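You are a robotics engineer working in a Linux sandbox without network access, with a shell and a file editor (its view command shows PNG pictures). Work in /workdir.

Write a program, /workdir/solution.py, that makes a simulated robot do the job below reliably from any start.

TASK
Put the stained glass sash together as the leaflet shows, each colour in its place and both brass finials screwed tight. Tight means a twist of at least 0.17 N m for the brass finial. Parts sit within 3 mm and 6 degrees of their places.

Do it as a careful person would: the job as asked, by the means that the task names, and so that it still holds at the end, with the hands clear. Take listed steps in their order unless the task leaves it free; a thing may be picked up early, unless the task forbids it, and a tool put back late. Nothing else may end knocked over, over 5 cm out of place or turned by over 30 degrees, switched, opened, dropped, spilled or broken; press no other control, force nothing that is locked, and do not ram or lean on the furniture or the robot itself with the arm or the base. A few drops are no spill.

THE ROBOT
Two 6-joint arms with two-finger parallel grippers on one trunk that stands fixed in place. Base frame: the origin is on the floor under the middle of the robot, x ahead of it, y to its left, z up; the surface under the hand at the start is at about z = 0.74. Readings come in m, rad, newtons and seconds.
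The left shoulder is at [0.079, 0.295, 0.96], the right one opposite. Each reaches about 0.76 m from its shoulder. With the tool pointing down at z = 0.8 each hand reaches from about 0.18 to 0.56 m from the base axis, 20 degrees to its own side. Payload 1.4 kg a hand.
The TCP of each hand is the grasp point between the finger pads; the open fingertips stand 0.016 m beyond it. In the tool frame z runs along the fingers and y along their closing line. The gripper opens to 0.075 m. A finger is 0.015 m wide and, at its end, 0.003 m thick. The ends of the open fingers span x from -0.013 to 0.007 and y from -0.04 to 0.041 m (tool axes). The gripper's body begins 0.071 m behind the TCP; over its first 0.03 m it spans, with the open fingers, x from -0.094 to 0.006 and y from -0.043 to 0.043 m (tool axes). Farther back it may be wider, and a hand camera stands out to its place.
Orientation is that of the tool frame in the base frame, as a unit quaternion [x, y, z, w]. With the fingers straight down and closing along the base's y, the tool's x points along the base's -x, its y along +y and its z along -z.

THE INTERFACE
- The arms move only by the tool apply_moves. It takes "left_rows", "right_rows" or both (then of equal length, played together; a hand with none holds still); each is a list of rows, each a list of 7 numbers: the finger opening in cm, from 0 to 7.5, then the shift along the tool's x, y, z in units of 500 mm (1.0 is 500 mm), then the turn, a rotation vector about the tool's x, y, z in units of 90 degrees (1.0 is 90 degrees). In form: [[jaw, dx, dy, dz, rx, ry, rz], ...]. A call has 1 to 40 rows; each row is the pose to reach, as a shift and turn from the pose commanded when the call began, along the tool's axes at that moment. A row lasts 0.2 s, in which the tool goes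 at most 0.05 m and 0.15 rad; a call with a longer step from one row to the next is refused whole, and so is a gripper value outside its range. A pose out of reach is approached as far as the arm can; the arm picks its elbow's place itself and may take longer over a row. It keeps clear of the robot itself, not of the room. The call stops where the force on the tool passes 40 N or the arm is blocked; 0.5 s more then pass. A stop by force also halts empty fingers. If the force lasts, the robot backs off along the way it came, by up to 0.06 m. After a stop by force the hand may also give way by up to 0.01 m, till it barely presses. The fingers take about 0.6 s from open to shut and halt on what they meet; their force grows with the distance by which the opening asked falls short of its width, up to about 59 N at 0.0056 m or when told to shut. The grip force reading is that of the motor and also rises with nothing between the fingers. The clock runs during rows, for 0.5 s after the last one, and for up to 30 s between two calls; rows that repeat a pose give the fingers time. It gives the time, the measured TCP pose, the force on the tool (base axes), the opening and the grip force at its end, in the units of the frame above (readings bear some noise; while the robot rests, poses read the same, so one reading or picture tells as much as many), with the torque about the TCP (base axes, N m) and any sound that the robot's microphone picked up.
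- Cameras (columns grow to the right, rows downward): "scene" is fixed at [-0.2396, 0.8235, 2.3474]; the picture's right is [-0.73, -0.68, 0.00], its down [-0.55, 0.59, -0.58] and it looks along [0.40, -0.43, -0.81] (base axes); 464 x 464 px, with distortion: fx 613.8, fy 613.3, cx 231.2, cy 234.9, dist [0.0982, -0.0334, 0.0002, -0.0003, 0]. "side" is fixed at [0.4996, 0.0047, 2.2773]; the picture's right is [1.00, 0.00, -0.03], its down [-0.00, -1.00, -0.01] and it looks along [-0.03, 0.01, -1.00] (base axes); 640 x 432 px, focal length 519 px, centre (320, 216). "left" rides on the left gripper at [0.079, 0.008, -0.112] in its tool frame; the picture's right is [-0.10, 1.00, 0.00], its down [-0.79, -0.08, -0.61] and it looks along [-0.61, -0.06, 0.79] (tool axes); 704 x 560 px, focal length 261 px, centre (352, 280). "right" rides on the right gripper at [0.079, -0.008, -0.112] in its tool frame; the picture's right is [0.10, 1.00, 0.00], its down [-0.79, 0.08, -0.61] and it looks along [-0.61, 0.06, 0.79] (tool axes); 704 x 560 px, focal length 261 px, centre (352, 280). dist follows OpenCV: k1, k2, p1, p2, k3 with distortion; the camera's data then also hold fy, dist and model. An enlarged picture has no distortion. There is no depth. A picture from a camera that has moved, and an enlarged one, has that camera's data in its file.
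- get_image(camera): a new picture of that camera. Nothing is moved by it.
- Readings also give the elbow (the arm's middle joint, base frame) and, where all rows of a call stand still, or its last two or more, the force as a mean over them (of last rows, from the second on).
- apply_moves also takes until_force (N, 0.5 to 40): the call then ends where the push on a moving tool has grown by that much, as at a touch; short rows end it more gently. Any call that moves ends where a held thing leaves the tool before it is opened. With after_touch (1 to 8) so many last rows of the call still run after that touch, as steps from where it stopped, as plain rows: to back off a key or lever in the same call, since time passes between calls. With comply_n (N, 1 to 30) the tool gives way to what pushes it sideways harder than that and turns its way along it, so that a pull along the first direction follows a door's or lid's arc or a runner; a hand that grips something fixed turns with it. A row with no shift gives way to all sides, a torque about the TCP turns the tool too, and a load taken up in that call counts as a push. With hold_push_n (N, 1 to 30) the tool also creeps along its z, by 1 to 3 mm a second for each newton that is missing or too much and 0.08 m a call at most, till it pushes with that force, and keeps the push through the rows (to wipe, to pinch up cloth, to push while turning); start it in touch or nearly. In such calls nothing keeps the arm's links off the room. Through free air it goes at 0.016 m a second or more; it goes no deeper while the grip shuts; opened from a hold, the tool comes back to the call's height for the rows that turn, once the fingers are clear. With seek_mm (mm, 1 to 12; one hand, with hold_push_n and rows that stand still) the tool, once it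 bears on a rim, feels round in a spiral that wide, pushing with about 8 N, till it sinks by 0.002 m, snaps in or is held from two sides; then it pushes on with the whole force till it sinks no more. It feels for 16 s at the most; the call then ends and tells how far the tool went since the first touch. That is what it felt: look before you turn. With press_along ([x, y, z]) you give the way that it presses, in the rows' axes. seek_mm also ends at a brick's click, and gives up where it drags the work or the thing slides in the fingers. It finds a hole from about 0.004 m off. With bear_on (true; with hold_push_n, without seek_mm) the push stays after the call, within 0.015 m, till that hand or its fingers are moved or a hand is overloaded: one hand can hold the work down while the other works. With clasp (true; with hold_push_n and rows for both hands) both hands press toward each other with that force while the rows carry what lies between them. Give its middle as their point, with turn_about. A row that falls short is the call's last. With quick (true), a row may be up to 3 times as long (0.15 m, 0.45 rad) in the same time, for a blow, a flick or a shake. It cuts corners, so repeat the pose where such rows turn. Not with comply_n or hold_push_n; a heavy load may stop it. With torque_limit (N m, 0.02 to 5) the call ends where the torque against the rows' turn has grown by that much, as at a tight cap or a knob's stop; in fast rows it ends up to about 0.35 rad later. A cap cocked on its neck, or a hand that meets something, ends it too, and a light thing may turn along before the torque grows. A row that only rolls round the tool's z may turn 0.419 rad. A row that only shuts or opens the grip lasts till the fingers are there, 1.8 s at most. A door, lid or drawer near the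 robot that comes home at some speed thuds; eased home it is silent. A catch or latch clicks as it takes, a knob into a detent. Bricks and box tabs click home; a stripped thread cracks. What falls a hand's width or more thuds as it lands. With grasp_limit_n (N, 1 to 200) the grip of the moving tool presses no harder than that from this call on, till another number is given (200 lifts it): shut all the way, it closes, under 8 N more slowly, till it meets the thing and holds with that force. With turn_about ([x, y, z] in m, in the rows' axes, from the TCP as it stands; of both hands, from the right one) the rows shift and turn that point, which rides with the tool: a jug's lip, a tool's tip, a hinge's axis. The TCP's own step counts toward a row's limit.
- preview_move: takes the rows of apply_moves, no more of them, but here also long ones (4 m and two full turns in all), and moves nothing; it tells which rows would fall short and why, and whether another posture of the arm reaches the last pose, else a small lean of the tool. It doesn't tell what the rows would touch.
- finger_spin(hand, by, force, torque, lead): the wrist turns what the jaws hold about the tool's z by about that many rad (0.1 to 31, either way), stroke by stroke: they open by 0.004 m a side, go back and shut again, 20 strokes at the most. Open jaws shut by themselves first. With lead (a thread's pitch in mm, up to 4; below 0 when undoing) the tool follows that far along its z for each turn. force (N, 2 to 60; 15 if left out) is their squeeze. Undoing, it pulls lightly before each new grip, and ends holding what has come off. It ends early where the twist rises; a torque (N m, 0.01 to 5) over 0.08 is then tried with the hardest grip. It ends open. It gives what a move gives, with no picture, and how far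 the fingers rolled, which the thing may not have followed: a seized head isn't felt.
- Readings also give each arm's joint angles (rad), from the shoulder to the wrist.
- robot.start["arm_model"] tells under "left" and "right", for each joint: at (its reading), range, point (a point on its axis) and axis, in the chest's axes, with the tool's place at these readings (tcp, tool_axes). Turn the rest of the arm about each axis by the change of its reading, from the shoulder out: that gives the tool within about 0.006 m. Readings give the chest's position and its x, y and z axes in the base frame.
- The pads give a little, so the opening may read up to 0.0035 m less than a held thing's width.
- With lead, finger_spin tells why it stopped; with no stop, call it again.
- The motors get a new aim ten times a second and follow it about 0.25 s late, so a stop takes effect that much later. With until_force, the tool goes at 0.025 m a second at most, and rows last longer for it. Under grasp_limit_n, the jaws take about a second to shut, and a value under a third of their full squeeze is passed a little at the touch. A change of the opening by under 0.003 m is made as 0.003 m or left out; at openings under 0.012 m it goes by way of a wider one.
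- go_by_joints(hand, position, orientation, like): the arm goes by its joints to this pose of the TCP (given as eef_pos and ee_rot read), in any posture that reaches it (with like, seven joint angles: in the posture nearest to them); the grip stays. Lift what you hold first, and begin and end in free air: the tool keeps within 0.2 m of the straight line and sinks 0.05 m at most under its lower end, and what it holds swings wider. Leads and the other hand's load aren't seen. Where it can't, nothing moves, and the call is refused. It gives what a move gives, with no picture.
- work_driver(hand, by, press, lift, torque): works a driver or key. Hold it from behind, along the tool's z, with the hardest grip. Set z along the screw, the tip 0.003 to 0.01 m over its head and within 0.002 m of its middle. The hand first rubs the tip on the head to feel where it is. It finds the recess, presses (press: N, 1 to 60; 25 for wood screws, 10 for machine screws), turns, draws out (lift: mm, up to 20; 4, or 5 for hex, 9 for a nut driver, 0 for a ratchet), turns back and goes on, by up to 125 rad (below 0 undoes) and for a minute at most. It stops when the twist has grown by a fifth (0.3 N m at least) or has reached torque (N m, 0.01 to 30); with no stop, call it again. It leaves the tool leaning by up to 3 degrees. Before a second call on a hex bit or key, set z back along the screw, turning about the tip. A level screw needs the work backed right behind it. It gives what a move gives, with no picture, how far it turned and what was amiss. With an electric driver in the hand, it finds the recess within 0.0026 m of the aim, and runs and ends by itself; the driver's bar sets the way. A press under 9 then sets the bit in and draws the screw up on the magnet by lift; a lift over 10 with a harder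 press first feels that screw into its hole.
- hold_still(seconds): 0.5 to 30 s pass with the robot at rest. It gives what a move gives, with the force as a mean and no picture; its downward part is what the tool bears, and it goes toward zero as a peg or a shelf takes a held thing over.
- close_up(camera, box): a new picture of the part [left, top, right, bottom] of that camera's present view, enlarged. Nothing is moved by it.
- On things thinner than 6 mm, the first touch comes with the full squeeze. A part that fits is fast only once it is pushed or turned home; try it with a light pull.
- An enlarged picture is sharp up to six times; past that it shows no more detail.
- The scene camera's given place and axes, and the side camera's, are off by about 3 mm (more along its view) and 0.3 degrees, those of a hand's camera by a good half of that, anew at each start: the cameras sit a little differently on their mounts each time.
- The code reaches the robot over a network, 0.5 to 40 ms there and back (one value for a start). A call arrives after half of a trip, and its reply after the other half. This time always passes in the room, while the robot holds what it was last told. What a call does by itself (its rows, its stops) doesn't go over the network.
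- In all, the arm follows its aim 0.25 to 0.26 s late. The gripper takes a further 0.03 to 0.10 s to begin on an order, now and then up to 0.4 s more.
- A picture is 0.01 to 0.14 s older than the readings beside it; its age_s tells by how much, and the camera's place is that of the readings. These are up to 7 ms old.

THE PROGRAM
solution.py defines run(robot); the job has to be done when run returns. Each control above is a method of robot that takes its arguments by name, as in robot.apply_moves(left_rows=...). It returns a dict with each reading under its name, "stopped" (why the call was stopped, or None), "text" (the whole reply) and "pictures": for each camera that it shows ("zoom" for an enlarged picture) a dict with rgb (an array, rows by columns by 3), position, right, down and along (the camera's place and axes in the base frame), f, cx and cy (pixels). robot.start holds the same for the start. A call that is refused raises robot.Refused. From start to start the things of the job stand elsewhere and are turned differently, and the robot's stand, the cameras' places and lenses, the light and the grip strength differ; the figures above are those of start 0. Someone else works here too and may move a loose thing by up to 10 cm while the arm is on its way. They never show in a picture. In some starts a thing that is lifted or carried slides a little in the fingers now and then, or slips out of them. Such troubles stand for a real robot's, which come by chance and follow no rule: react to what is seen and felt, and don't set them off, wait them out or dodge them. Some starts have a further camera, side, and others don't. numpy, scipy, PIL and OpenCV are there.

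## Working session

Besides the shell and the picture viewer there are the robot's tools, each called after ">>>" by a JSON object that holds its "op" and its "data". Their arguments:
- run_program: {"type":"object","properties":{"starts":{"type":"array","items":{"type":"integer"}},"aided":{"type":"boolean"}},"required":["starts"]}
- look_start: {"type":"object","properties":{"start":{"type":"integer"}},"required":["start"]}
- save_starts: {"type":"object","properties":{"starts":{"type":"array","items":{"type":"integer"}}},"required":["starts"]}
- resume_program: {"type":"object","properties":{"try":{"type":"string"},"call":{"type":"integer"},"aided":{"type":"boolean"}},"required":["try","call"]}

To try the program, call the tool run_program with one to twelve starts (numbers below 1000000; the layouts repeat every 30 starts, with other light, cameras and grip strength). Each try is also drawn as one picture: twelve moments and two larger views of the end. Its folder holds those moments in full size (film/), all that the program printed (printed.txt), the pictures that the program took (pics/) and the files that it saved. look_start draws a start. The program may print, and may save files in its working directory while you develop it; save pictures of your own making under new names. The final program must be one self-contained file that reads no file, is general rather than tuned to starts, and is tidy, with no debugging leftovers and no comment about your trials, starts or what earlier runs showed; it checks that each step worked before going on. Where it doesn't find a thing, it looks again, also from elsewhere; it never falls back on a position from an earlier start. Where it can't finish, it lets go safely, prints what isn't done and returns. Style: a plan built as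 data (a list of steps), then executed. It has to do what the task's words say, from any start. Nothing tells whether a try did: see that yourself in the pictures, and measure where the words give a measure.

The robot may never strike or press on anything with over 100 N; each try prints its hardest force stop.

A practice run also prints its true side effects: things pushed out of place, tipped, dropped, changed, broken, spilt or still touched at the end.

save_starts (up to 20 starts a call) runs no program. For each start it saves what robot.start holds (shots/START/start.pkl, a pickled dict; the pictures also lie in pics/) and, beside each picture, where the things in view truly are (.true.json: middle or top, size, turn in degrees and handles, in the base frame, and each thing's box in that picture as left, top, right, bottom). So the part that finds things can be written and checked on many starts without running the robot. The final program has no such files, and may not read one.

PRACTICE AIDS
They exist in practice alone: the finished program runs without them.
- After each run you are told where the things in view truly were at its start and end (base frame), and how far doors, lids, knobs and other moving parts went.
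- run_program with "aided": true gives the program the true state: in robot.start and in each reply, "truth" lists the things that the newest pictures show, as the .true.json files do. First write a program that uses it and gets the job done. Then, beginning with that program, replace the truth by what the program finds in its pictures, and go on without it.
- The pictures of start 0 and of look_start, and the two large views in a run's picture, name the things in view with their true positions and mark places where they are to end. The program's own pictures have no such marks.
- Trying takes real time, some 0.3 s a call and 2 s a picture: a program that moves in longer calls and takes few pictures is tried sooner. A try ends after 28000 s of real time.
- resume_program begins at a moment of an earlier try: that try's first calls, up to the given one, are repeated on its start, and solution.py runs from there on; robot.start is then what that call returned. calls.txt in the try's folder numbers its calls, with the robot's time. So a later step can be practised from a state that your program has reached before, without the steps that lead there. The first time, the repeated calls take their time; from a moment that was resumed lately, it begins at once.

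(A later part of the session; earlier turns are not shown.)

>>> {"op": "run_program", "data": {"starts": [169,172,135,183,190,191,194,197,200,205,207,209]}}

```text
start 169: the program ran to its end; ended at 909 s after 532 calls; force stops 0; side effects: none; picture: runs/030_start169/film.png
truly, at the start (base frame, m): sash frame middle [0.479, 0.014, 0.837], turned -93.0 degrees; upright bar middle [0.323, 0.304, 0.828], turned -57.0 degrees; upright bar middle [0.382, 0.341, 0.828], turned -57.0 degrees; blue pane middle [0.47, 0.246, 0.778], turned -82.0 degrees; red pane middle [0.551, -0.29, 0.778], turned -87.0 degrees; blue pane middle [0.431, -0.296, 0.778], turned -87.0 degrees; yellow pane middle [0.491, -0.293, 0.778], turned -87.0 degrees; green pane middle [0.589, 0.262, 0.778], turned -82.0 degrees; yellow pane middle [0.53, 0.254, 0.778], turned -82.0 degrees; cross bar middle [0.563, -0.152, 0.747], turned 92.0 degrees; cross bar middle [0.381, -0.046, 0.747], turned -82.0 degrees; cross bar middle [0.251, -0.019, 0.747], turned -90.0 degrees; head rail middle [0.319, 0.019, 0.75], turned -84.0 degrees; brass finial middle [0.619, 0.36, 0.752], turned 106.0 degrees; brass finial middle [0.363, -0.195, 0.752], turned -41.0 degrees; mullion block middle [0.352, 0.323, 0.751], turned -57.0 degrees
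truly, at the end (base frame, m): sash frame middle [0.352, 0.048, 0.837], turned -80.0 degrees; upright bar middle [0.36, 0.004, 0.831], turned -80.0 degrees; upright bar middle [0.344, 0.089, 0.831], turned -79.0 degrees; blue pane middle [0.337, 0.134, 0.798], turned -80.0 degrees; red pane middle [0.352, 0.047, 0.798], turned -80.0 degrees; blue pane middle [0.367, -0.039, 0.798], turned -80.0 degrees; yellow pane middle [0.491, -0.293, 0.778], turned -87.0 degrees; green pane middle [0.572, 0.262, 0.778], turned -82.0 degrees; yellow pane middle [0.512, 0.254, 0.778], turned -82.0 degrees; cross bar middle [0.353, 0.047, 0.834], turned 100.0 degrees; cross bar middle [0.368, -0.039, 0.834], turned -79.0 degrees; cross bar middle [0.335, 0.131, 0.848], turned -79.0 degrees; head rail middle [0.382, 0.502, 0.75], turned 44.0 degrees; brass finial middle [0.437, 0.425, 0.752], turned -159.0 degrees; brass finial middle [0.363, -0.195, 0.752], turned -41.0 degrees; mullion block middle [0.352, 0.322, 0.751], turned -57.0 degrees
done 9 of 19 troubles 4 ["Trouble('not found: cross bar')"]

start 172: the program ran to its end; ended at 1671 s after 922 calls; force stops 0; side effects: none; picture: runs/030_start172/film.png
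truly, at the start (base frame, m): sash frame middle [0.603, -0.065, 0.837], turned -6.0 degrees; upright bar middle [0.439, 0.362, 0.828], turned -86.0 degrees; upright bar middle [0.509, 0.367, 0.828], turned -86.0 degrees; blue pane middle [0.411, 0.234, 0.778], turned -109.0 degrees; red pane middle [0.471, -0.27, 0.778], turned -72.0 degrees; blue pane middle [0.357, -0.307, 0.778], turned -72.0 degrees; yellow pane middle [0.414, -0.289, 0.778], turned -72.0 degrees; green pane middle [0.525, 0.195, 0.778], turned -109.0 degrees; yellow pane middle [0.468, 0.215, 0.778], turned -109.0 degrees; cross bar middle [0.262, 0.317, 0.747], turned 96.0 degrees; cross bar middle [0.6, 0.088, 0.747], turned -116.0 degrees; cross bar middle [0.502, -0.152, 0.747], turned -11.0 degrees; head rail middle [0.346, -0.046, 0.75], turned 107.0 degrees; brass finial middle [0.273, 0.241, 0.752], turned 114.0 degrees; brass finial middle [0.337, -0.392, 0.752], turned 88.0 degrees; pane rack middle [0.414, -0.289, 0.75], turned -72.0 degrees
truly, at the end (base frame, m): sash frame middle [0.373, -0.021, 0.837], turned -91.0 degrees; upright bar middle [0.372, -0.065, 0.831], turned 89.0 degrees; upright bar middle [0.373, 0.023, 0.831], turned 90.0 degrees; blue pane middle [0.374, 0.067, 0.798], turned -91.0 degrees; red pane middle [0.372, -0.021, 0.798], turned 89.0 degrees; blue pane middle [0.372, -0.109, 0.798], turned 89.0 degrees; yellow pane middle [0.371, -0.109, 0.87], turned 89.0 degrees; green pane middle [0.373, -0.021, 0.87], turned 89.0 degrees; yellow pane middle [0.374, 0.067, 0.87], turned 90.0 degrees; cross bar middle [0.373, -0.022, 0.834], turned -90.0 degrees; cross bar middle [0.373, -0.109, 0.834], turned -91.0 degrees; cross bar middle [0.374, 0.067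, 0.834], turned -91.0 degrees; head rail middle [0.373, -0.021, 0.913], turned -90.0 degrees; brass finial middle [0.374, 0.115, 0.939], turned 140.0 degrees; brass finial middle [0.371, -0.157, 0.939], turned -130.0 degrees; mullion block middle [0.474, 0.364, 0.751], turned -86.0 degrees
done 19 of 19 troubles 0 []

start 135: the program ran to its end; ended at 469 s after 279 calls; force stops 0; side effects: none; picture: runs/030_start135/film.png
truly, at the start (base frame, m): sash frame middle [0.661, 0.074, 0.837], turned -166.0 degrees; upright bar middle [0.51, 0.373, 0.828], turned -120.0 degrees; upright bar middle [0.571, 0.338, 0.828], turned -120.0 degrees; blue pane middle [0.471, 0.23, 0.778], turned -99.0 degrees; red pane middle [0.595, -0.309, 0.778], turned -112.0 degrees; blue pane middle [0.484, -0.265, 0.778], turned -112.0 degrees; yellow pane middle [0.54, -0.287, 0.778], turned -112.0 degrees; green pane middle [0.589, 0.212, 0.778], turned -99.0 degrees; yellow pane middle [0.53, 0.221, 0.778], turned -99.0 degrees; cross bar middle [0.479, -0.158, 0.747], turned 133.0 degrees; cross bar middle [0.346, 0.173, 0.747], turned 62.0 degrees; cross bar middle [0.714, -0.057, 0.747], turned -91.0 degrees; head rail middle [0.336, -0.041, 0.75], turned -96.0 degrees; brass finial middle [0.393, 0.271, 0.752], turned 111.0 degrees; brass finial middle [0.548, -0.13, 0.752], turned -109.0 degrees; mullion block middle [0.541, 0.356, 0.751], turned -120.0 degrees
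truly, at the end (base frame, m): sash frame middle [0.661, 0.074, 0.837], turned -166.0 degrees; upright bar middle [0.51, 0.373, 0.828], turned -120.0 degrees; upright bar middle [0.571, 0.338, 0.828], turned -120.0 degrees; blue pane middle [0.471, 0.23, 0.778], turned -99.0 degrees; red pane middle [0.595, -0.309, 0.778], turned -112.0 degrees; blue pane middle [0.484, -0.265, 0.778], turned -112.0 degrees; yellow pane middle [0.54, -0.287, 0.778], turned -112.0 degrees; green pane middle [0.589, 0.212, 0.778], turned -99.0 degrees; yellow pane middle [0.53, 0.221, 0.778], turned -99.0 degrees; cross bar middle [0.399, -0.44, 0.747], turned 93.0 degrees; cross bar middle [0.346, 0.173, 0.747], turned 62.0 degrees; cross bar middle [0.714, -0.057, 0.747], turned -91.0 degrees; head rail middle [0.339, -0.499, 0.75], turned 94.0 degrees; brass finial middle [0.393, 0.271, 0.752], turned 111.0 degrees; brass finial middle [0.514, -0.113, 0.751], turned 141.0 degrees; mullion block middle [0.541, 0.356, 0.751], turned -120.0 degrees
done 1 of 19 troubles 4 ["Trouble('not found: finial')"]

start 183: the program ran to its end; ended at 2083 s after 1227 calls; force stops 0; side effects: none; picture: runs/030_start183/film.png
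truly, at the start (base frame, m): sash frame middle [0.593, 0.056, 0.837], turned -24.0 degrees; upright bar middle [0.382, 0.425, 0.828], turned -100.0 degrees; upright bar middle [0.451, 0.413, 0.828], turned -100.0 degrees; blue pane middle [0.324, 0.286, 0.778], turned -88.0 degrees; red pane middle [0.395, -0.246, 0.778], turned -89.0 degrees; blue pane middle [0.275, -0.249, 0.778], turned -89.0 degrees; yellow pane middle [0.335, -0.248, 0.778], turned -89.0 degrees; green pane middle [0.444, 0.29, 0.778], turned -88.0 degrees; yellow pane middle [0.384, 0.288, 0.778], turned -88.0 degrees; cross bar middle [0.221, 0.352, 0.747], turned -152.0 degrees; cross bar middle [0.51, -0.121, 0.747], turned -116.0 degrees; cross bar middle [0.326, -0.388, 0.747], turned -176.0 degrees; head rail middle [0.294, 0.086, 0.75], turned 133.0 degrees; brass finial middle [0.292, 0.384, 0.752], turned 97.0 degrees; brass finial middle [0.483, -0.203, 0.752], turned -133.0 degrees; pane rack middle [0.384, 0.288, 0.75], turned -88.0 degrees
truly, at the end (base frame, m): sash frame middle [0.373, 0.012, 0.837], turned 89.0 degrees; upright bar middle [0.374, 0.056, 0.831], turned 90.0 degrees; upright bar middle [0.373, -0.032, 0.831], turned 89.0 degrees; blue pane middle [0.374, 0.099, 0.798], turned -90.0 degrees; red pane middle [0.374, 0.011, 0.798], turned -90.0 degrees; blue pane middle [0.373, -0.076, 0.798], turned -92.0 degrees; yellow pane middle [0.373, -0.076, 0.87], turned -91.0 degrees; green pane middle [0.374, 0.013, 0.87], turned -91.0 degrees; yellow pane middle [0.375, 0.1, 0.87], turned -90.0 degrees; cross bar middle [0.374, 0.099, 0.834], turned 90.0 degrees; cross bar middle [0.374, 0.011, 0.834], turned -90.0 degrees; cross bar middle [0.373, -0.076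, 0.834], turned -91.0 degrees; head rail middle [0.374, 0.012, 0.913], turned -91.0 degrees; brass finial middle [0.375, 0.148, 0.939], turned 105.0 degrees; brass finial middle [0.372, -0.124, 0.939], turned -78.0 degrees; mullion block middle [0.416, 0.419, 0.751], turned -100.0 degrees
done 19 of 19 troubles 5 ["1024:the finial isn't where it was"]

start 190: the program ran to its end; ended at 2058 s after 1087 calls; force stops 0; side effects: none; picture: runs/030_start190/film.png
truly, at the start (base frame, m): sash frame middle [0.686, -0.023, 0.837], turned 122.0 degrees; upright bar middle [0.427, 0.28, 0.828], turned -89.0 degrees; upright bar middle [0.497, 0.281, 0.828], turned -89.0 degrees; blue pane middle [0.572, 0.209, 0.778], turned -86.0 degrees; red pane middle [0.605, -0.332, 0.778], turned -61.0 degrees; blue pane middle [0.5, -0.389, 0.778], turned -61.0 degrees; yellow pane middle [0.552, -0.36, 0.778], turned -61.0 degrees; green pane middle [0.692, 0.218, 0.778], turned -86.0 degrees; yellow pane middle [0.632, 0.214, 0.778], turned -86.0 degrees; cross bar middle [0.533, 0.096, 0.747], turned -104.0 degrees; cross bar middle [0.441, 0.145, 0.747], turned -2.0 degrees; cross bar middle [0.357, -0.32, 0.747], turned -85.0 degrees; head rail middle [0.439, -0.05, 0.75], turned -97.0 degrees; brass finial middle [0.353, 0.316, 0.752], turned 177.0 degrees; brass finial middle [0.391, -0.429, 0.752], turned -134.0 degrees; mullion block middle [0.462, 0.281, 0.751], turned -89.0 degrees
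truly, at the end (base frame, m): sash frame middle [0.362, 0.047, 0.837], turned 88.0 degrees; upright bar middle [0.361, 0.003, 0.831], turned 88.0 degrees; upright bar middle [0.363, 0.09, 0.831], turned -92.0 degrees; blue pane middle [0.364, 0.134, 0.798], turned -91.0 degrees; red pane middle [0.362, 0.046, 0.798], turned 88.0 degrees; blue pane middle [0.36, -0.041, 0.798], turned 89.0 degrees; yellow pane middle [0.36, -0.041, 0.87], turned 89.0 degrees; green pane middle [0.363, 0.047, 0.87], turned -92.0 degrees; yellow pane middle [0.365, 0.134, 0.87], turned -92.0 degrees; cross bar middle [0.364, 0.134, 0.834], turned 89.0 degrees; cross bar middle [0.362, 0.046, 0.834], turned 88.0 degrees; cross bar middle [0.359, -0.042, 0.834], turned 89.0 degrees; head rail middle [0.361, 0.046, 0.913], turned -92.0 degrees; brass finial middle [0.366, 0.183, 0.939], turned 71.0 degrees; brass finial middle [0.358, -0.09, 0.939], turned -153.0 degrees
done 19 of 19 troubles 3 ['134:the right hand was stopped: stopped in row 10 (right hand): ']

start 191: the program ran to its end; ended at 1776 s after 964 calls; force stops 0; side effects: none; picture: runs/030_start191/film.png
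truly, at the start (base frame, m): sash frame middle [0.492, -0.096, 0.837], turned -80.0 degrees; upright bar middle [0.344, 0.315, 0.828], turned -98.0 degrees; upright bar middle [0.413, 0.305, 0.828], turned -98.0 degrees; blue pane middle [0.491, 0.176, 0.778], turned -88.0 degrees; red pane middle [0.559, -0.406, 0.778], turned -86.0 degrees; blue pane middle [0.44, -0.415, 0.778], turned -86.0 degrees; yellow pane middle [0.5, -0.41, 0.778], turned -86.0 degrees; green pane middle [0.611, 0.181, 0.778], turned -88.0 degrees; yellow pane middle [0.551, 0.179, 0.778], turned -88.0 degrees; cross bar middle [0.695, -0.09, 0.747], turned -102.0 degrees; cross bar middle [0.386, 0.012, 0.747], turned 87.0 degrees; cross bar middle [0.613, -0.091, 0.747], turned -55.0 degrees; head rail middle [0.338, -0.36, 0.75], turned 76.0 degrees; brass finial middle [0.415, 0.149, 0.752], turned 135.0 degrees; brass finial middle [0.64, -0.268, 0.752], turned -73.0 degrees; mullion block middle [0.379, 0.31, 0.751], turned -98.0 degrees
truly, at the end (base frame, m): sash frame middle [0.381, 0.0, 0.837], turned -91.0 degrees; upright bar middle [0.382, 0.044, 0.831], turned 89.0 degrees; upright bar middle [0.381, -0.043, 0.831], turned 89.0 degrees; blue pane middle [0.382, 0.088, 0.798], turned -91.0 degrees; red pane middle [0.381, 0.001, 0.798], turned 89.0 degrees; blue pane middle [0.38, -0.087, 0.798], turned 90.0 degrees; yellow pane middle [0.38, -0.087, 0.87], turned 89.0 degrees; green pane middle [0.382, 0.0, 0.87], turned -91.0 degrees; yellow pane middle [0.383, 0.087, 0.87], turned -91.0 degrees; cross bar middle [0.38, -0.087, 0.834], turned -91.0 degrees; cross bar middle [0.382, 0.088, 0.834], turned 89.0 degrees; cross bar middle [0.382, 0.001, 0.834], turned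 90.0 degrees; head rail middle [0.381, 0.0, 0.913], turned -91.0 degrees; brass finial middle [0.38, -0.136, 0.939], turned -160.0 degrees; brass finial middle [0.383, 0.136, 0.939], turned -141.0 degrees; mullion block middle [0.378, 0.31, 0.751], turned -98.0 degrees
done 19 of 19 troubles 1 ["589:the finial isn't where it was"]

start 194: the program ran to its end; ended at 1823 s after 1045 calls; force stops 0; side effects: none; picture: runs/030_start194/film.png
truly, at the start (base frame, m): sash frame middle [0.567, 0.036, 0.837], turned -76.0 degrees; upright bar middle [0.362, 0.41, 0.828], turned -69.0 degrees; upright bar middle [0.428, 0.435, 0.828], turned -69.0 degrees; blue pane middle [0.52, 0.306, 0.778], turned -84.0 degrees; red pane middle [0.564, -0.227, 0.778], turned -76.0 degrees; blue pane middle [0.447, -0.257, 0.778], turned -76.0 degrees; yellow pane middle [0.506, -0.242, 0.778], turned -76.0 degrees; green pane middle [0.639, 0.32, 0.778], turned -84.0 degrees; yellow pane middle [0.58, 0.313, 0.778], turned -84.0 degrees; cross bar middle [0.431, -0.026, 0.747], turned -77.0 degrees; cross bar middle [0.32, -0.228, 0.747], turned -171.0 degrees; cross bar middle [0.445, 0.13, 0.747], turned 105.0 degrees; head rail middle [0.286, 0.306, 0.75], turned 90.0 degrees; brass finial middle [0.518, 0.457, 0.752], turned 107.0 degrees; brass finial middle [0.372, -0.335, 0.752], turned 46.0 degrees; mullion block middle [0.395, 0.423, 0.751], turned -69.0 degrees
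truly, at the end (base frame, m): sash frame middle [0.347, -0.001, 0.837], turned -92.0 degrees; upright bar middle [0.346, -0.045, 0.831], turned -92.0 degrees; upright bar middle [0.349, 0.043, 0.831], turned 88.0 degrees; blue pane middle [0.35, 0.087, 0.798], turned -91.0 degrees; red pane middle [0.347, -0.002, 0.798], turned 88.0 degrees; blue pane middle [0.345, -0.089, 0.798], turned 88.0 degrees; yellow pane middle [0.344, -0.088, 0.87], turned 88.0 degrees; green pane middle [0.348, -0.001, 0.87], turned -92.0 degrees; yellow pane middle [0.35, 0.087, 0.87], turned -92.0 degrees; cross bar middle [0.347, -0.002, 0.834], turned -92.0 degrees; cross bar middle [0.345, -0.089, 0.834], turned -93.0 degrees; cross bar middle [0.35, 0.087, 0.834], turned 89.0 degrees; head rail middle [0.347, -0.002, 0.913], turned -92.0 degrees; brass finial middle [0.352, 0.135, 0.939], turned 112.0 degrees; brass finial middle [0.343, -0.137, 0.939], turned -126.0 degrees; mullion block middle [0.395, 0.423, 0.751], turned -69.0 degrees
done 19 of 19 troubles 2 ['78:the left hand was stopped: stopped in row 1 (left hand): the']

start 197: the program ran to its end; ended at 300 s after 144 calls; force stops 0; side effects: none; picture: runs/030_start197/film.png
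truly, at the start (base frame, m): sash frame middle [0.48, 0.0, 0.837], turned -90.0 degrees; upright bar middle [0.279, 0.266, 0.828], turned -60.0 degrees; upright bar middle [0.339, 0.302, 0.828], turned -60.0 degrees; blue pane middle [0.435, 0.281, 0.778], turned -105.0 degrees; red pane middle [0.416, -0.267, 0.778], turned -77.0 degrees; blue pane middle [0.299, -0.295, 0.778], turned -77.0 degrees; yellow pane middle [0.358, -0.281, 0.778], turned -77.0 degrees; green pane middle [0.551, 0.25, 0.778], turned -105.0 degrees; yellow pane middle [0.493, 0.266, 0.778], turned -105.0 degrees; cross bar middle [0.41, -0.016, 0.747], turned 77.0 degrees; cross bar middle [0.555, -0.099, 0.747], turned 89.0 degrees; cross bar middle [0.547, 0.011, 0.747], turned 92.0 degrees; head rail middle [0.311, -0.038, 0.75], turned 86.0 degrees; brass finial middle [0.665, 0.017, 0.752], turned -167.0 degrees; brass finial middle [0.401, -0.176, 0.752], turned -130.0 degrees; pane rack middle [0.358, -0.281, 0.75], turned -77.0 degrees
truly, at the end (base frame, m): sash frame middle [0.48, 0.0, 0.837], turned -90.0 degrees; upright bar middle [0.279, 0.266, 0.828], turned -60.0 degrees; upright bar middle [0.339, 0.302, 0.828], turned -60.0 degrees; blue pane middle [0.435, 0.281, 0.778], turned -105.0 degrees; red pane middle [0.416, -0.267, 0.778], turned -77.0 degrees; blue pane middle [0.299, -0.295, 0.778], turned -77.0 degrees; yellow pane middle [0.358, -0.281, 0.778], turned -77.0 degrees; green pane middle [0.551, 0.25, 0.778], turned -105.0 degrees; yellow pane middle [0.493, 0.266, 0.778], turned -105.0 degrees; cross bar middle [0.41, -0.016, 0.747], turned 77.0 degrees; cross bar middle [0.555, -0.099, 0.747], turned 89.0 degrees; cross bar middle [0.405, 0.466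, 0.747], turned -135.0 degrees; head rail middle [0.4, -0.461, 0.75], turned 26.0 degrees; brass finial middle [0.649, 0.037, 0.751], turned 132.0 degrees; brass finial middle [0.401, -0.176, 0.752], turned -130.0 degrees; pane rack middle [0.493, 0.266, 0.75], turned -105.0 degrees
done 1 of 19 troubles 4 ['Lost("the finial isn\'t where it was")']

start 200: the program ran to its end; ended at 1890 s after 1066 calls; force stops 0; side effects: none; picture: runs/030_start200/film.png
truly, at the start (base frame, m): sash frame middle [0.614, 0.023, 0.837], turned -159.0 degrees; upright bar middle [0.53, 0.374, 0.828], turned -96.0 degrees; upright bar middle [0.6, 0.366, 0.828], turned -96.0 degrees; blue pane middle [0.491, 0.202, 0.778], turned -100.0 degrees; red pane middle [0.59, -0.315, 0.778], turned -90.0 degrees; blue pane middle [0.47, -0.315, 0.778], turned -90.0 degrees; yellow pane middle [0.53, -0.315, 0.778], turned -90.0 degrees; green pane middle [0.609, 0.18, 0.778], turned -100.0 degrees; yellow pane middle [0.55, 0.191, 0.778], turned -100.0 degrees; cross bar middle [0.326, 0.181, 0.747], turned -93.0 degrees; cross bar middle [0.538, -0.149, 0.747], turned 6.0 degrees; cross bar middle [0.626, -0.409, 0.747], turned 33.0 degrees; head rail middle [0.322, -0.059, 0.75], turned 80.0 degrees; brass finial middle [0.389, 0.217, 0.752], turned -126.0 degrees; brass finial middle [0.668, -0.297, 0.752], turned -74.0 degrees; pane rack middle [0.53, -0.315, 0.75], turned -90.0 degrees
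truly, at the end (base frame, m): sash frame middle [0.382, -0.008, 0.837], turned 92.0 degrees; upright bar middle [0.38, 0.036, 0.831], turned 92.0 degrees; upright bar middle [0.383, -0.051, 0.831], turned -88.0 degrees; blue pane middle [0.379, 0.08, 0.798], turned -89.0 degrees; red pane middle [0.382, -0.008, 0.798], turned 92.0 degrees; blue pane middle [0.384, -0.096, 0.798], turned 92.0 degrees; yellow pane middle [0.384, -0.095, 0.87], turned 92.0 degrees; green pane middle [0.381, -0.008, 0.87], turned -88.0 degrees; yellow pane middle [0.379, 0.079, 0.87], turned 92.0 degrees; cross bar middle [0.378, 0.079, 0.834], turned -88.0 degrees; cross bar middle [0.382, -0.008, 0.834], turned -88.0 degrees; cross bar middle [0.384, -0.096, 0.834], turned 92.0 degrees; head rail middle [0.382, -0.008, 0.913], turned 92.0 degrees; brass finial middle [0.377, 0.128, 0.939], turned 157.0 degrees; brass finial middle [0.386, -0.144, 0.939], turned -165.0 degrees
done 19 of 19 troubles 1 ["84:the head rail isn't where it was"]

start 205: the program ran to its end; ended at 902 s after 515 calls; force stops 0; side effects: none; picture: runs/030_start205/film.png
truly, at the start (base frame, m): sash frame middle [0.593, 0.028, 0.837], turned -67.0 degrees; upright bar middle [0.385, 0.441, 0.828], turned -106.0 degrees; upright bar middle [0.452, 0.422, 0.828], turned -106.0 degrees; blue pane middle [0.412, 0.313, 0.778], turned -93.0 degrees; red pane middle [0.57, -0.294, 0.778], turned -122.0 degrees; blue pane middle [0.468, -0.231, 0.778], turned -122.0 degrees; yellow pane middle [0.519, -0.262, 0.778], turned -122.0 degrees; green pane middle [0.532, 0.307, 0.778], turned -93.0 degrees; yellow pane middle [0.472, 0.31, 0.778], turned -93.0 degrees; cross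 bar middle [0.435, 0.11, 0.747], turned 0.0 degrees; cross bar middle [0.33, 0.192, 0.747], turned 3.0 degrees; cross bar middle [0.443, -0.093, 0.747], turned 79.0 degrees; head rail middle [0.318, -0.076, 0.75], turned -90.0 degrees; brass finial middle [0.646, 0.403, 0.752], turned 8.0 degrees; brass finial middle [0.384, -0.185, 0.752], turned -169.0 degrees; mullion block middle [0.418, 0.432, 0.751], turned -106.0 degrees
truly, at the end (base frame, m): sash frame middle [0.338, 0.001, 0.837], turned -90.0 degrees; upright bar middle [0.338, 0.045, 0.831], turned 90.0 degrees; upright bar middle [0.338, -0.043, 0.831], turned 90.0 degrees; blue pane middle [0.338, 0.089, 0.798], turned 90.0 degrees; red pane middle [0.338, 0.002, 0.798], turned -90.0 degrees; blue pane middle [0.338, -0.086, 0.798], turned -90.0 degrees; yellow pane middle [0.514, -0.26, 0.778], turned -121.0 degrees; green pane middle [0.532, 0.307, 0.778], turned -93.0 degrees; yellow pane middle [0.472, 0.31, 0.778], turned -93.0 degrees; cross bar middle [0.435, 0.11, 0.747], turned 0.0 degrees; cross bar middle [0.338, -0.086, 0.834], turned -90.0 degrees; cross bar middle [0.338, 0.001, 0.834], turned 91.0 degrees; head rail middle [0.462, 0.538, 0.75], turned -2.0 degrees; brass finial middle [0.446, 0.202, 0.752], turned -68.0 degrees; brass finial middle [0.437, 0.034, 0.752], turned -168.0 degrees; pane rack middle [0.472, 0.31, 0.75], turned -93.0 degrees
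done 9 of 19 troubles 5 ['Lost("the cross bar isn\'t where it was")']

start 207: the program ran to its end; ended at 2177 s after 1244 calls; force stops 0; side effects: none; picture: runs/030_start207/film.png
truly, at the start (base frame, m): sash frame middle [0.616, 0.167, 0.837], turned -14.0 degrees; upright bar middle [0.439, 0.519, 0.828], turned -82.0 degrees; upright bar middle [0.508, 0.529, 0.828], turned -82.0 degrees; blue pane middle [0.359, 0.369, 0.778], turned -81.0 degrees; red pane middle [0.557, -0.209, 0.778], turned -92.0 degrees; blue pane middle [0.437, -0.205, 0.778], turned -92.0 degrees; yellow pane middle [0.497, -0.207, 0.778], turned -92.0 degrees; green pane middle [0.477, 0.387, 0.778], turned -81.0 degrees; yellow pane middle [0.418, 0.378, 0.778], turned -81.0 degrees; cross bar middle [0.533, 0.003, 0.747], turned -153.0 degrees; cross bar middle [0.347, 0.253, 0.747], turned 164.0 degrees; cross bar middle [0.43, 0.033, 0.747], turned 169.0 degrees; head rail middle [0.332, 0.039, 0.75], turned -93.0 degrees; brass finial middle [0.565, 0.414, 0.752], turned 85.0 degrees; brass finial middle [0.686, -0.042, 0.752], turned -60.0 degrees; pane rack middle [0.418, 0.378, 0.75], turned -81.0 degrees
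truly, at the end (base frame, m): sash frame middle [0.316, 0.009, 0.837], turned -88.0 degrees; upright bar middle [0.317, -0.034, 0.831], turned 91.0 degrees; upright bar middle [0.315, 0.053, 0.831], turned 93.0 degrees; blue pane middle [0.313, 0.097, 0.798], turned 92.0 degrees; red pane middle [0.315, 0.009, 0.798], turned -88.0 degrees; blue pane middle [0.318, -0.078, 0.798], turned -88.0 degrees; yellow pane middle [0.318, -0.078, 0.87], turned -88.0 degrees; green pane middle [0.315, 0.01, 0.87], turned 92.0 degrees; yellow pane middle [0.313, 0.097, 0.87], turned 92.0 degrees; cross bar middle [0.315, 0.009, 0.834], turned -88.0 degrees; cross bar middle [0.312, 0.097, 0.834], turned 92.0 degrees; cross bar middle [0.318, -0.078, 0.834], turned 92.0 degrees; head rail middle [0.315, 0.008, 0.913], turned -88.0 degrees; brass finial middle [0.312, 0.145, 0.939], turned 73.0 degrees; brass finial middle [0.32, -0.127, 0.939], turned 130.0 degrees; pane rack middle [0.417, 0.378, 0.75], turned -81.0 degrees
done 19 of 19 troubles 5 ["1127:the finial isn't where it was"]

start 209: the program ran to its end; ended at 1629 s after 931 calls; force stops 0; side effects: none; picture: runs/030_start209/film.png
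truly, at the start (base frame, m): sash frame middle [0.482, 0.037, 0.837], turned -91.0 degrees; upright bar middle [0.486, 0.397, 0.828], turned -60.0 degrees; upright bar middle [0.547, 0.431, 0.828], turned -60.0 degrees; blue pane middle [0.407, 0.278, 0.778], turned -94.0 degrees; red pane middle [0.569, -0.255, 0.778], turned -88.0 degrees; blue pane middle [0.449, -0.259, 0.778], turned -88.0 degrees; yellow pane middle [0.509, -0.257, 0.778], turned -88.0 degrees; green pane middle [0.526, 0.27, 0.778], turned -94.0 degrees; yellow pane middle [0.466, 0.274, 0.778], turned -94.0 degrees; cross bar middle [0.381, 0.094, 0.747], turned -175.0 degrees; cross bar middle [0.282, 0.125, 0.747], turned 78.0 degrees; cross bar middle [0.603, -0.114, 0.747], turned -132.0 degrees; head rail middle [0.379, -0.179, 0.75], turned 88.0 degrees; brass finial middle [0.334, 0.249, 0.752], turned 100.0 degrees; brass finial middle [0.403, -0.383, 0.752], turned -56.0 degrees; mullion block middle [0.517, 0.414, 0.751], turned -60.0 degrees
truly, at the end (base frame, m): sash frame middle [0.377, 0.003, 0.837], turned -90.0 degrees; upright bar middle [0.377, -0.041, 0.831], turned -90.0 degrees; upright bar middle [0.378, 0.047, 0.831], turned -90.0 degrees; blue pane middle [0.378, 0.091, 0.798], turned -90.0 degrees; red pane middle [0.377, 0.003, 0.798], turned -90.0 degrees; blue pane middle [0.376, -0.085, 0.798], turned -90.0 degrees; yellow pane middle [0.377, -0.085, 0.87], turned 90.0 degrees; green pane middle [0.377, 0.004, 0.87], turned 90.0 degrees; yellow pane middle [0.378, 0.091, 0.87], turned 90.0 degrees; cross bar middle [0.378, 0.091, 0.834], turned 90.0 degrees; cross bar middle [0.377, 0.002, 0.834], turned 90.0 degrees; cross bar middle [0.377, -0.084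, 0.834], turned -90.0 degrees; head rail middle [0.378, 0.003, 0.913], turned -90.0 degrees; brass finial middle [0.378, 0.139, 0.939], turned 175.0 degrees; brass finial middle [0.377, -0.133, 0.939], turned -154.0 degrees
done 19 of 19 troubles 0 []
```

```bash
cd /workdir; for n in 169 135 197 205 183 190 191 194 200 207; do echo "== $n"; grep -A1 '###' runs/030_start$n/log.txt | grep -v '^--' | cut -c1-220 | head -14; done
```

```text
== 169
[375 609s w1229] ### Couldn't set in the cross bar at 87.4 mm yet: the cross bar isn't where it was.
[375 609s w1229]     at install > transfer > insert > locate
[435 729s w1476] ### Couldn't set in the cross bar at 87.4 mm yet: not found: cross bar.
[435 729s w1476]     at recover > look_round
[483 820s w1621] ### Couldn't set in the cross bar at 87.4 mm yet: not found: cross bar.
[483 820s w1621]     at recover > look_round
[532 908s w1772] ### Couldn't set in the cross bar at 87.4 mm yet: not found: cross bar.
[532 908s w1772]     at recover > look_round
== 135
[80 194s w770] ### Couldn't bring the frame and the parts in reach yet: the finial isn't where it was.
[80 194s w770]     at prepare > carry > take
[156 298s w960] ### Couldn't bring the frame and the parts in reach yet: not found: finial.
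[156 298s w960]     at recover > look_round
[225 388s w1104] ### Couldn't bring the frame and the parts in reach yet: not found: finial.
[225 388s w1104]     at recover > look_round
[279 467s w1253] ### Couldn't bring the frame and the parts in reach yet: not found: finial.
[279 467s w1253]     at recover > look_round
== 197
[44 104s w487] ### Couldn't bring the frame and the parts in reach yet: the cross bar isn't where it was.
[44 104s w487]     at prepare > carry > take > locate
[95 214s w692] ### Couldn't bring the frame and the parts in reach yet: the finial isn't where it was.
[95 214s w692]     at prepare > carry > take
[113 249s w758] ### Couldn't bring the frame and the parts in reach yet: the finial isn't where it was.
[113 249s w758]     at prepare > carry > take > locate
[144 300s w842] ### Couldn't bring the frame and the parts in reach yet: the finial isn't where it was.
[144 300s w842]     at prepare > carry > take > locate
== 205
[249 470s w1041] ### Couldn't set in the red pane at 0 mm yet: the frame isn't where it was.
[249 470s w1041]     at install > transfer > insert > locate
[303 554s w1193] ### Couldn't set in the red pane at 0 mm yet: the frame isn't where it was.
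[303 554s w1193]     at install > transfer > insert > locate
[493 866s w1693] ### Couldn't set in the cross bar at 87.4 mm yet: the cross bar isn't where it was.
[493 866s w1693]     at install > transfer > take > locate
[504 884s w1710] ### Couldn't set in the cross bar at 87.4 mm yet: the cross bar isn't where it was.
[504 884s w1710]     at install > transfer > take > locate
[515 901s w1726] ### Couldn't set in the cross bar at 87.4 mm yet: the cross bar isn't where it was.
[515 901s w1726]     at install > transfer > take > locate
== 183
[82 171s w647] ### Couldn't bring the frame and the parts in reach yet: the finial isn't where it was.
[82 171s w647]     at prepare > carry > set_down > locate
[325 583s w1281] ### Couldn't set in the cross bar at 0 mm yet: the cross bar isn't where it was.
[325 583s w1281]     at install > transfer > take > locate
[549 905s w1829] ### Couldn't set in the green pane at 0 mm yet: the green pane doesn't go in.
[549 905s w1829]     at install > transfer > insert
[703 1083s w2173] ### Couldn't set in the green pane at 0 mm yet: the green pane doesn't go in.
[703 1083s w2173]     at install > transfer > insert
[1024 1676s w3212] ### Couldn't put on the finial at 136 mm yet: the finial isn't where it was.
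[1024 1676s w3212]     at install > transfer > take > locate
== 190
[85 188s w669] ### Couldn't bring the frame and the parts in reach yet: the head rail isn't where it was.
[85 188s w669]     at prepare > carry > take > locate
[122 269s w804] ### Couldn't bring the frame and the parts in reach yet: the finial isn't where it was.
[122 269s w804]     at prepare > carry > set_down > locate
[134 303s w855] ### Couldn't bring the frame and the parts in reach yet: the right hand was stopped: stopped in row 10 (right hand): the arm was blocked; the commanded pose is now the measured one.
[134 303s w855]     at prepare > carry > glide > trace > follow > send
== 191
[589 1008s w1890] ### Couldn't put on the finial at -136 mm yet: the finial isn't where it was.
[589 1008s w1890]     at install > transfer > take > locate
== 194
[76 151s w506] ### Couldn't bring the frame and the parts in reach yet: the left hand was stopped: stopped in row 12 (left hand): the held thing left the tool; the commanded pose is now the measured one.
[76 151s w506]     at prepare > carry > glide > trace > follow > send
[78 153s w507] ### Couldn't bring the frame and the parts in reach yet: the left hand was stopped: stopped in row 1 (left hand): the held thing left the tool; the commanded pose is now the measured one.
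[78 153s w507]     at recover > put_away > set_down > glide > trace > follow > send
== 200
[84 169s w522] ### Couldn't bring the frame and the parts in reach yet: the head rail isn't where it was.
[84 169s w522]     at prepare > carry > take > locate
== 207
[785 1369s w2642] ### Couldn't put on the finial at 136 mm yet: the finial doesn't go in.
[785 1369s w2642]     at install > transfer > insert
[868 1514s w3030] ### Couldn't put on the finial at 136 mm yet: the frame isn't where it was.
[868 1514s w3030]     at install > transfer > insert > locate
[993 1703s w3473] ### Couldn't put on the finial at 136 mm yet: the finial doesn't go in.
[993 1703s w3473]     at install > transfer > insert
[1003 1725s w3517] ### Couldn't put on the finial at 136 mm yet: the finial isn't where it was.
[1003 1725s w3517]     at recover > put_away > set_down > locate
[1127 1952s w3894] ### Couldn't tighten the finial at 136 mm yet: the finial isn't where it was.
[1127 1952s w3894]     at tighten > screw > locate
```

```bash
cd /workdir; cat scratch/lg.sh; sh scratch/lg.sh 030_start169 455 535 | cut -c1-260 | head -70
```

```text
#!/bin/sh
# usage: lg.sh run [from] [to]
grep -v -e '^  File' -e '^    [a-zA-Z~^]' -e '^     ' -e 'joints allow a turn.*]$' /workdir/runs/$1*/log.txt | cut -c1-${W:-230} | awk -F'[][ ]' -v a=${2:-0} -v b=${3:-99999} '{n=($2+0>0)?$2+0:n} n>=a && n<=b'
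[455 757s w1545]   prove cross bar False [ 73. -32.] 1 2 6 8 12 14 9 4 11 9 19 10
[457 771s w1551]  overview right hand 0.54 ['cross bar']
[459 775s w1555]  overview left hand 0.64 ['cross bar']
[461 778s w1559]  overview right hand 0.53 ['cross bar']
[463 783s w1564]  overview left hand 0.61 ['cross bar']
[466 792s w1573]  overview right hand 0.53 ['cross bar']
[468 796s w1577]  overview left hand 0.65 ['cross bar']
[470 801s w1581]  overview right hand 0.66 ['cross bar']
[471 801s w1584]   prove cross bar False [ 73. -28.] 0 0 0 10 0 0 10 0 12 0 0 11
[473 804s w1589]  overview left hand 0.62 ['cross bar']
[474 804s w1596]   prove cross bar False [ 74. -32.] 0 0 0 5 0 19 19 0 0 0 27 14
[475 804s w1602]   prove cross bar False [ 73. -31.] 0 0 0 8 0 15 17 0 0 0 28 14
[477 810s w1607]  overview right hand 0.54 ['cross bar']
[479 814s w1612]  overview left hand 0.53 ['cross bar']
[480 814s w1615]   prove cross bar False [ 73. -32.] 0 0 0 14 0 7 14 0 21 0 0 21
[481 814s w1617]   prove cross bar False [ 73. -32.] 0 0 0 8 0 17 16 0 0 0 15 19
[483 820s w1621]  overview right hand 0.56 ['cross bar']
[483 820s w1621] ### Couldn't set in the cross bar at 87.4 mm yet: not found: cross bar.
[483 820s w1621]     at recover > look_round
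[485 822s w1625]  overview left hand 0.57 ['cross bar']
[486 822s w1634]   prove cross bar False [ 47. -64.] 6 5 2 1 10 9 4 5 3 6 5 4
[487 822s w1644]   prove cross bar False [ 59. -64.] 8 8 4 2 11 7 4 8 4 8 6 8
[488 822s w1653]   prove cross bar False [ 48. -64.] 5 3 1 1 9 6 5 4 2 5 7 5
[489 822s w1657]   prove cross bar False [ 60. -64.] 4 5 4 3 6 5 5 6 5 7 5 6
[490 822s w1661]   prove cross bar False [ 56. -64.] 4 6 3 3 8 4 5 6 4 7 6 7
[491 822s w1665]   prove cross bar False [ 45. -64.] 4 4 4 1 4 10 5 4 4 8 9 4
[493 840s w1669]  overview right hand 0.51 ['cross bar']
[495 843s w1673]  overview left hand 0.63 ['cross bar']
[497 847s w1679]  overview right hand 0.58 ['cross bar']
[498 847s w1683]   prove cross bar False [ 73. -29.] 3 0 5 5 4 4 5 0 11 0 0 11
[500 852s w1687]  overview left hand 0.58 ['cross bar']
[501 852s w1690]   prove cross bar False [ 73. -32.] 0 0 0 16 0 0 15 0 21 0 0 20
[502 852s w1694]   prove cross bar False [ 73. -33.] 0 0 7 5 19 19 16 0 20 0 0 17
[503 852s w1701]   prove cross bar False [ 72. -31.] 8 2 7 7 8 8 11 6 11 9 10 10
[505 860s w1705]  overview right hand 0.54 ['cross bar']
[506 860s w1710]   prove cross bar False [ 73. -28.] 0 0 0 9 0 0 12 0 11 0 13 11
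[508 864s w1714]  overview left hand 0.62 ['cross bar']
[510 868s w1717]  overview right hand 0.61 ['cross bar']
[512 872s w1722]  overview left hand 0.61 ['cross bar']
[513 872s w1729]   prove cross bar False [38. 14.] 23 17 22 10 10 4 4 24 21 20 20 20
[516 884s w1737]  overview right hand 0.56 ['cross bar']
[518 888s w1741]  overview left hand 0.67 ['cross bar']
[520 892s w1745]  overview right hand 0.68 ['cross bar']
[521 892s w1748]   prove cross bar False [ 72. -29.] 0 0 0 20 0 0 9 0 15 0 0 12
[523 896s w1751]  overview left hand 0.63 ['cross bar']
[524 896s w1755]   prove cross bar False [ 74. -32.] 0 0 0 20 0 15 18 0 23 0 0 10
[525 896s w1758]   prove cross bar False [ 73. -31.] 0 0 0 12 0 15 26 0 9 0 19 14
[527 902s w1763]  overview right hand 0.54 ['cross bar']
[529 905s w1766]  overview left hand 0.66 ['cross bar']
[531 908s w1770]  overview right hand 0.65 ['cross bar']
[532 908s w1772]   prove cross bar False [ 73. -28.] 0 0 0 33 0 0 7 0 20 0 0 16
[532 908s w1772] ### Couldn't set in the cross bar at 87.4 mm yet: not found: cross bar.
[532 908s w1772]     at recover > look_round
[532 908s w1772] Traceback (most recent call last):
<run_path>.Trouble: not found: cross bar

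During handling of the above exception, another exception occurred:

Traceback (most recent call last):
KeyboardInterrupt

[532 908s w1772] END 9 {'go_by_joints': [2, 0.98, 0], 'apply_moves': [326, 658.5600000000002, 2064], 'get_image': [65, 55.720000000000006, 0], 'close_up': [139, 177.27999999999992, 0]} cpu 318.303507872
```

```bash
cd /workdir; W=330 sh scratch/lg.sh 030_start169 355 392 | head -50; ls runs/030_start169 | grep -v '^p0\|^v0' | tr '\n' ' '
```

```text
[358 592s w1188]   settle 4 [ -0.93  -0.6  -12.21] -> [ 0.61 -0.04  0.04] [0.2  0.   0.16]
[368 601s w1205]   enter True (-0.0 -0.4 81.0) (-0.6 1.2 79.1) (0.2 0.6 79.3) (0.1 0.6 79.3) (-0.5 -0.2 76.1) (-1.5 -1.0 75.5) (-2.7 -0.9 73.8) (-2.6 -0.7 73.8) (-2.9 -1.0 72.2) (-2.8 -0.7 72.2) (-2.3 -1.4 72.0) P(-0.1 -1.1 71.4) P(-4.6 1.0 70.8) P(2.8 -0.2 66.7) [-0.2 -0.2  0.6]
[369 604s w1210]   lower True G(-1.4 0.9 26.8) [0.3 0.5 0.1]
[375 609s w1229]   LOST lr cross bar 0.13/0.14/0.12/0.15 d[0. 0. 0. 0. 0. 0.]
[375 609s w1229] ### Couldn't set in the cross bar at 87.4 mm yet: the cross bar isn't where it was.
[375 609s w1229]     at install > transfer > insert > locate
[378 616s w1240]   look lr frame 0.60 d[ 0.6 -0.   0.  -0.  -0.   0.1]
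[381 619s w1252]   LOST lr cross bar 0.03/0.03/0.04/0.06 d[0. 0. 0. 0. 0. 0.]
[383 627s w1260]  overview left hand 0.57 ['cross bar']
[384 627s w1268]   prove cross bar False [40.  8.] 9 9 11 17 7 8 12 19 29 12 14 21
[385 627s w1279]   prove cross bar False [41.  6.] 12 17 9 7 14 15 11 11 11 15 15 15
[386 627s w1289]   prove cross bar False [40.  8.] 11 16 10 22 9 4 9 19 23 13 12 25
[388 641s w1297]  overview right hand 0.49 ['cross bar']
[390 644s w1304]  overview left hand 0.54 ['cross bar']
[391 644s w1314]   prove cross bar False [38. 10.] 9 8 12 7 8 7 8 15 14 14 11 21
[392 644s w1320]   prove cross bar False [39. 10.] 11 9 14 8 9 12 6 15 14 9 9 17
calls.txt fail_0375.pkl fail_0435.pkl fail_0483.pkl film film.png loc_0375.pkl loc_0381.pkl log.txt o0375_0.jpg o0375_1.jpg o0381_0.jpg o0381_1.jpg pics printed.txt solution.py state_0000.pkl state_0029.pkl state_0105.pkl state_0138.pkl state_0163.pkl state_0193.pkl state_0228.pkl state_0266.pkl state_0305.pkl state_0335.pkl 
```

```bash
cd /workdir; cat scratch/mo.py; python scratch/mo.py /tmp/m.png 2 1 runs/030_start169/o0375_0.jpg runs/030_start169/o0375_1.jpg runs/030_start169/o0381_0.jpg runs/030_start169/o0381_1.jpg; W=330 sh scratch/lg.sh 030_start169 335 358 | head -30; grep -n "enter\|lower" runs/030_start169/log.txt | tail -8 | cut -c1-330
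```

```text
import sys,cv2,numpy as np
# usage: mo.py out cols scale files...
out,cols,sc=sys.argv[1],int(sys.argv[2]),float(sys.argv[3])
ims=[]
for f in sys.argv[4:]:
    rot=f.endswith(':r'); f=f[:-2] if rot else f
    im=cv2.imread(f)
    if rot: im=im[::-1,::-1].copy()
    im=cv2.resize(im,None,fx=sc,fy=sc,interpolation=cv2.INTER_AREA if sc<1 else cv2.INTER_CUBIC)
    cv2.putText(im,f.split('/')[-1][:-4],(3,14),0,0.5,(0,255,255),1); ims.append(im)
H=max(i.shape[0] for i in ims);W=max(i.shape[1] for i in ims)
ims=[cv2.copyMakeBorder(i,0,H-i.shape[0],0,W-i.shape[1],0) for i in ims]
while len(ims)%cols: ims.append(ims[0]*0)
cv2.imwrite(out,np.vstack([np.hstack(ims[i:i+cols]) for i in range(0,len(ims),cols)]))
[335 551s w1133]   look rl cross bar 0.37/0.37/0.37/0.37 d[-0.3 -0.4  0.3 -0.  -0.1  0.3]
[335 551s w1133] TASK 9 set in the cross bar at 87.4 mm
[335 551s w1133] take cross bar left hand grasp [ -4.   0.  23.   0. 160.   0.]  at [25.1 -1.9 74.7]
[338 565s w1146]   look l cross bar 0.63 d[-0.3  0.2  0.  -0.  -0.  -0.1]
[340 567s w1148]   look l cross bar 0.62 d[-0.  0.  0. -0.  0. -0.]
[343 570s w1150]   settle 2 [ 0.58 -1.72  0.67] -> [-0.23  0.28  0.33] [ 0.05  0.11 -0.33]
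[344 571s w1151]   width 18.7 force 51
[349 581s w1172]   look lr cross bar 0.52 d[-0.1 -0.1  0.3  0.  -0.1 -0.2]; frame 0.64 d[ 0.1  0.4 -0.   0.   0.   0. ]
[352 586s w1177]   settle 3 [ 0.37  1.11 -6.3 ] -> [-0.42  0.09 -0.34] [-0.41  0.08 -0.37]
[354 586s w1182]   look lr cross bar 0.50 d[-0.1 -0.   0.1 -0.   0.1  0. ]; frame 0.57 d[ 0.  -0.1  0.  -0.  -0.   0. ]
[358 592s w1188]   settle 4 [ -0.93  -0.6  -12.21] -> [ 0.61 -0.04  0.04] [0.2  0.   0.16]
131:[261 429s w951]   lower True G(0.3 1.0 86.9) G(0.2 0.5 46.7) G(-0.9 1.2 39.7) [ 0.2  0.2 -0.1]
143:[290 480s w1023]   enter False (1.3 0.6 78.1) (-0.8 0.1 76.2) (0.2 0.7 77.7) (-0.8 -0.2 79.9) (-0.3 0.5 76.3) (-0.4 0.4 76.1) (0.3 0.3 75.3) [-0.3  0.1  0.2]
146:[299 488s w1033]   enter True (-0.3 -0.1 79.7) (-0.5 0.2 77.2) (-0.2 -0.4 75.7) (-0.4 0.1 73.3) (0.9 0.7 70.1) (-0.9 -0.2 66.2) [-0.1 -0.1  0.1]
147:[300 490s w1035]   lower True G(-0.2 0.1 30.0) [-0.1 -0.2 -0. ]
159:[327 535s w1104]   enter True (-0.6 0.5 78.4) (-0.6 0.5 78.4) (-0.6 0.5 78.4) (-0.6 0.5 78.4) (0.9 0.3 76.8) (-0.1 -0.1 74.2) (0.1 -0.4 72.5) (1.2 0.7 69.1) (0.7 -0.6 68.9) (0.1 0.1 64.5) [ 0.2 -0.1  0.2]
160:[329 539s w1109]   lower True G(0.8 0.9 22.9) G(-1.3 0.5 15.7) [ 0.3  0.4 -0.2]
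172:[368 601s w1205]   enter True (-0.0 -0.4 81.0) (-0.6 1.2 79.1) (0.2 0.6 79.3) (0.1 0.6 79.3) (-0.5 -0.2 76.1) (-1.5 -1.0 75.5) (-2.7 -0.9 73.8) (-2.6 -0.7 73.8) (-2.9 -1.0 72.2) (-2.8 -0.7 72.2) (-2.3 -1.4 72.0) P(-0.1 -1.1 71.4) P(-4.6 1.0 70.8) P(2.8 -0.2 66.7) [-0.2 -0.2  0.6]
173:[369 604s w1210]   lower True G(-1.4 0.9 26.8) [0.3 0.5 0.1]
```

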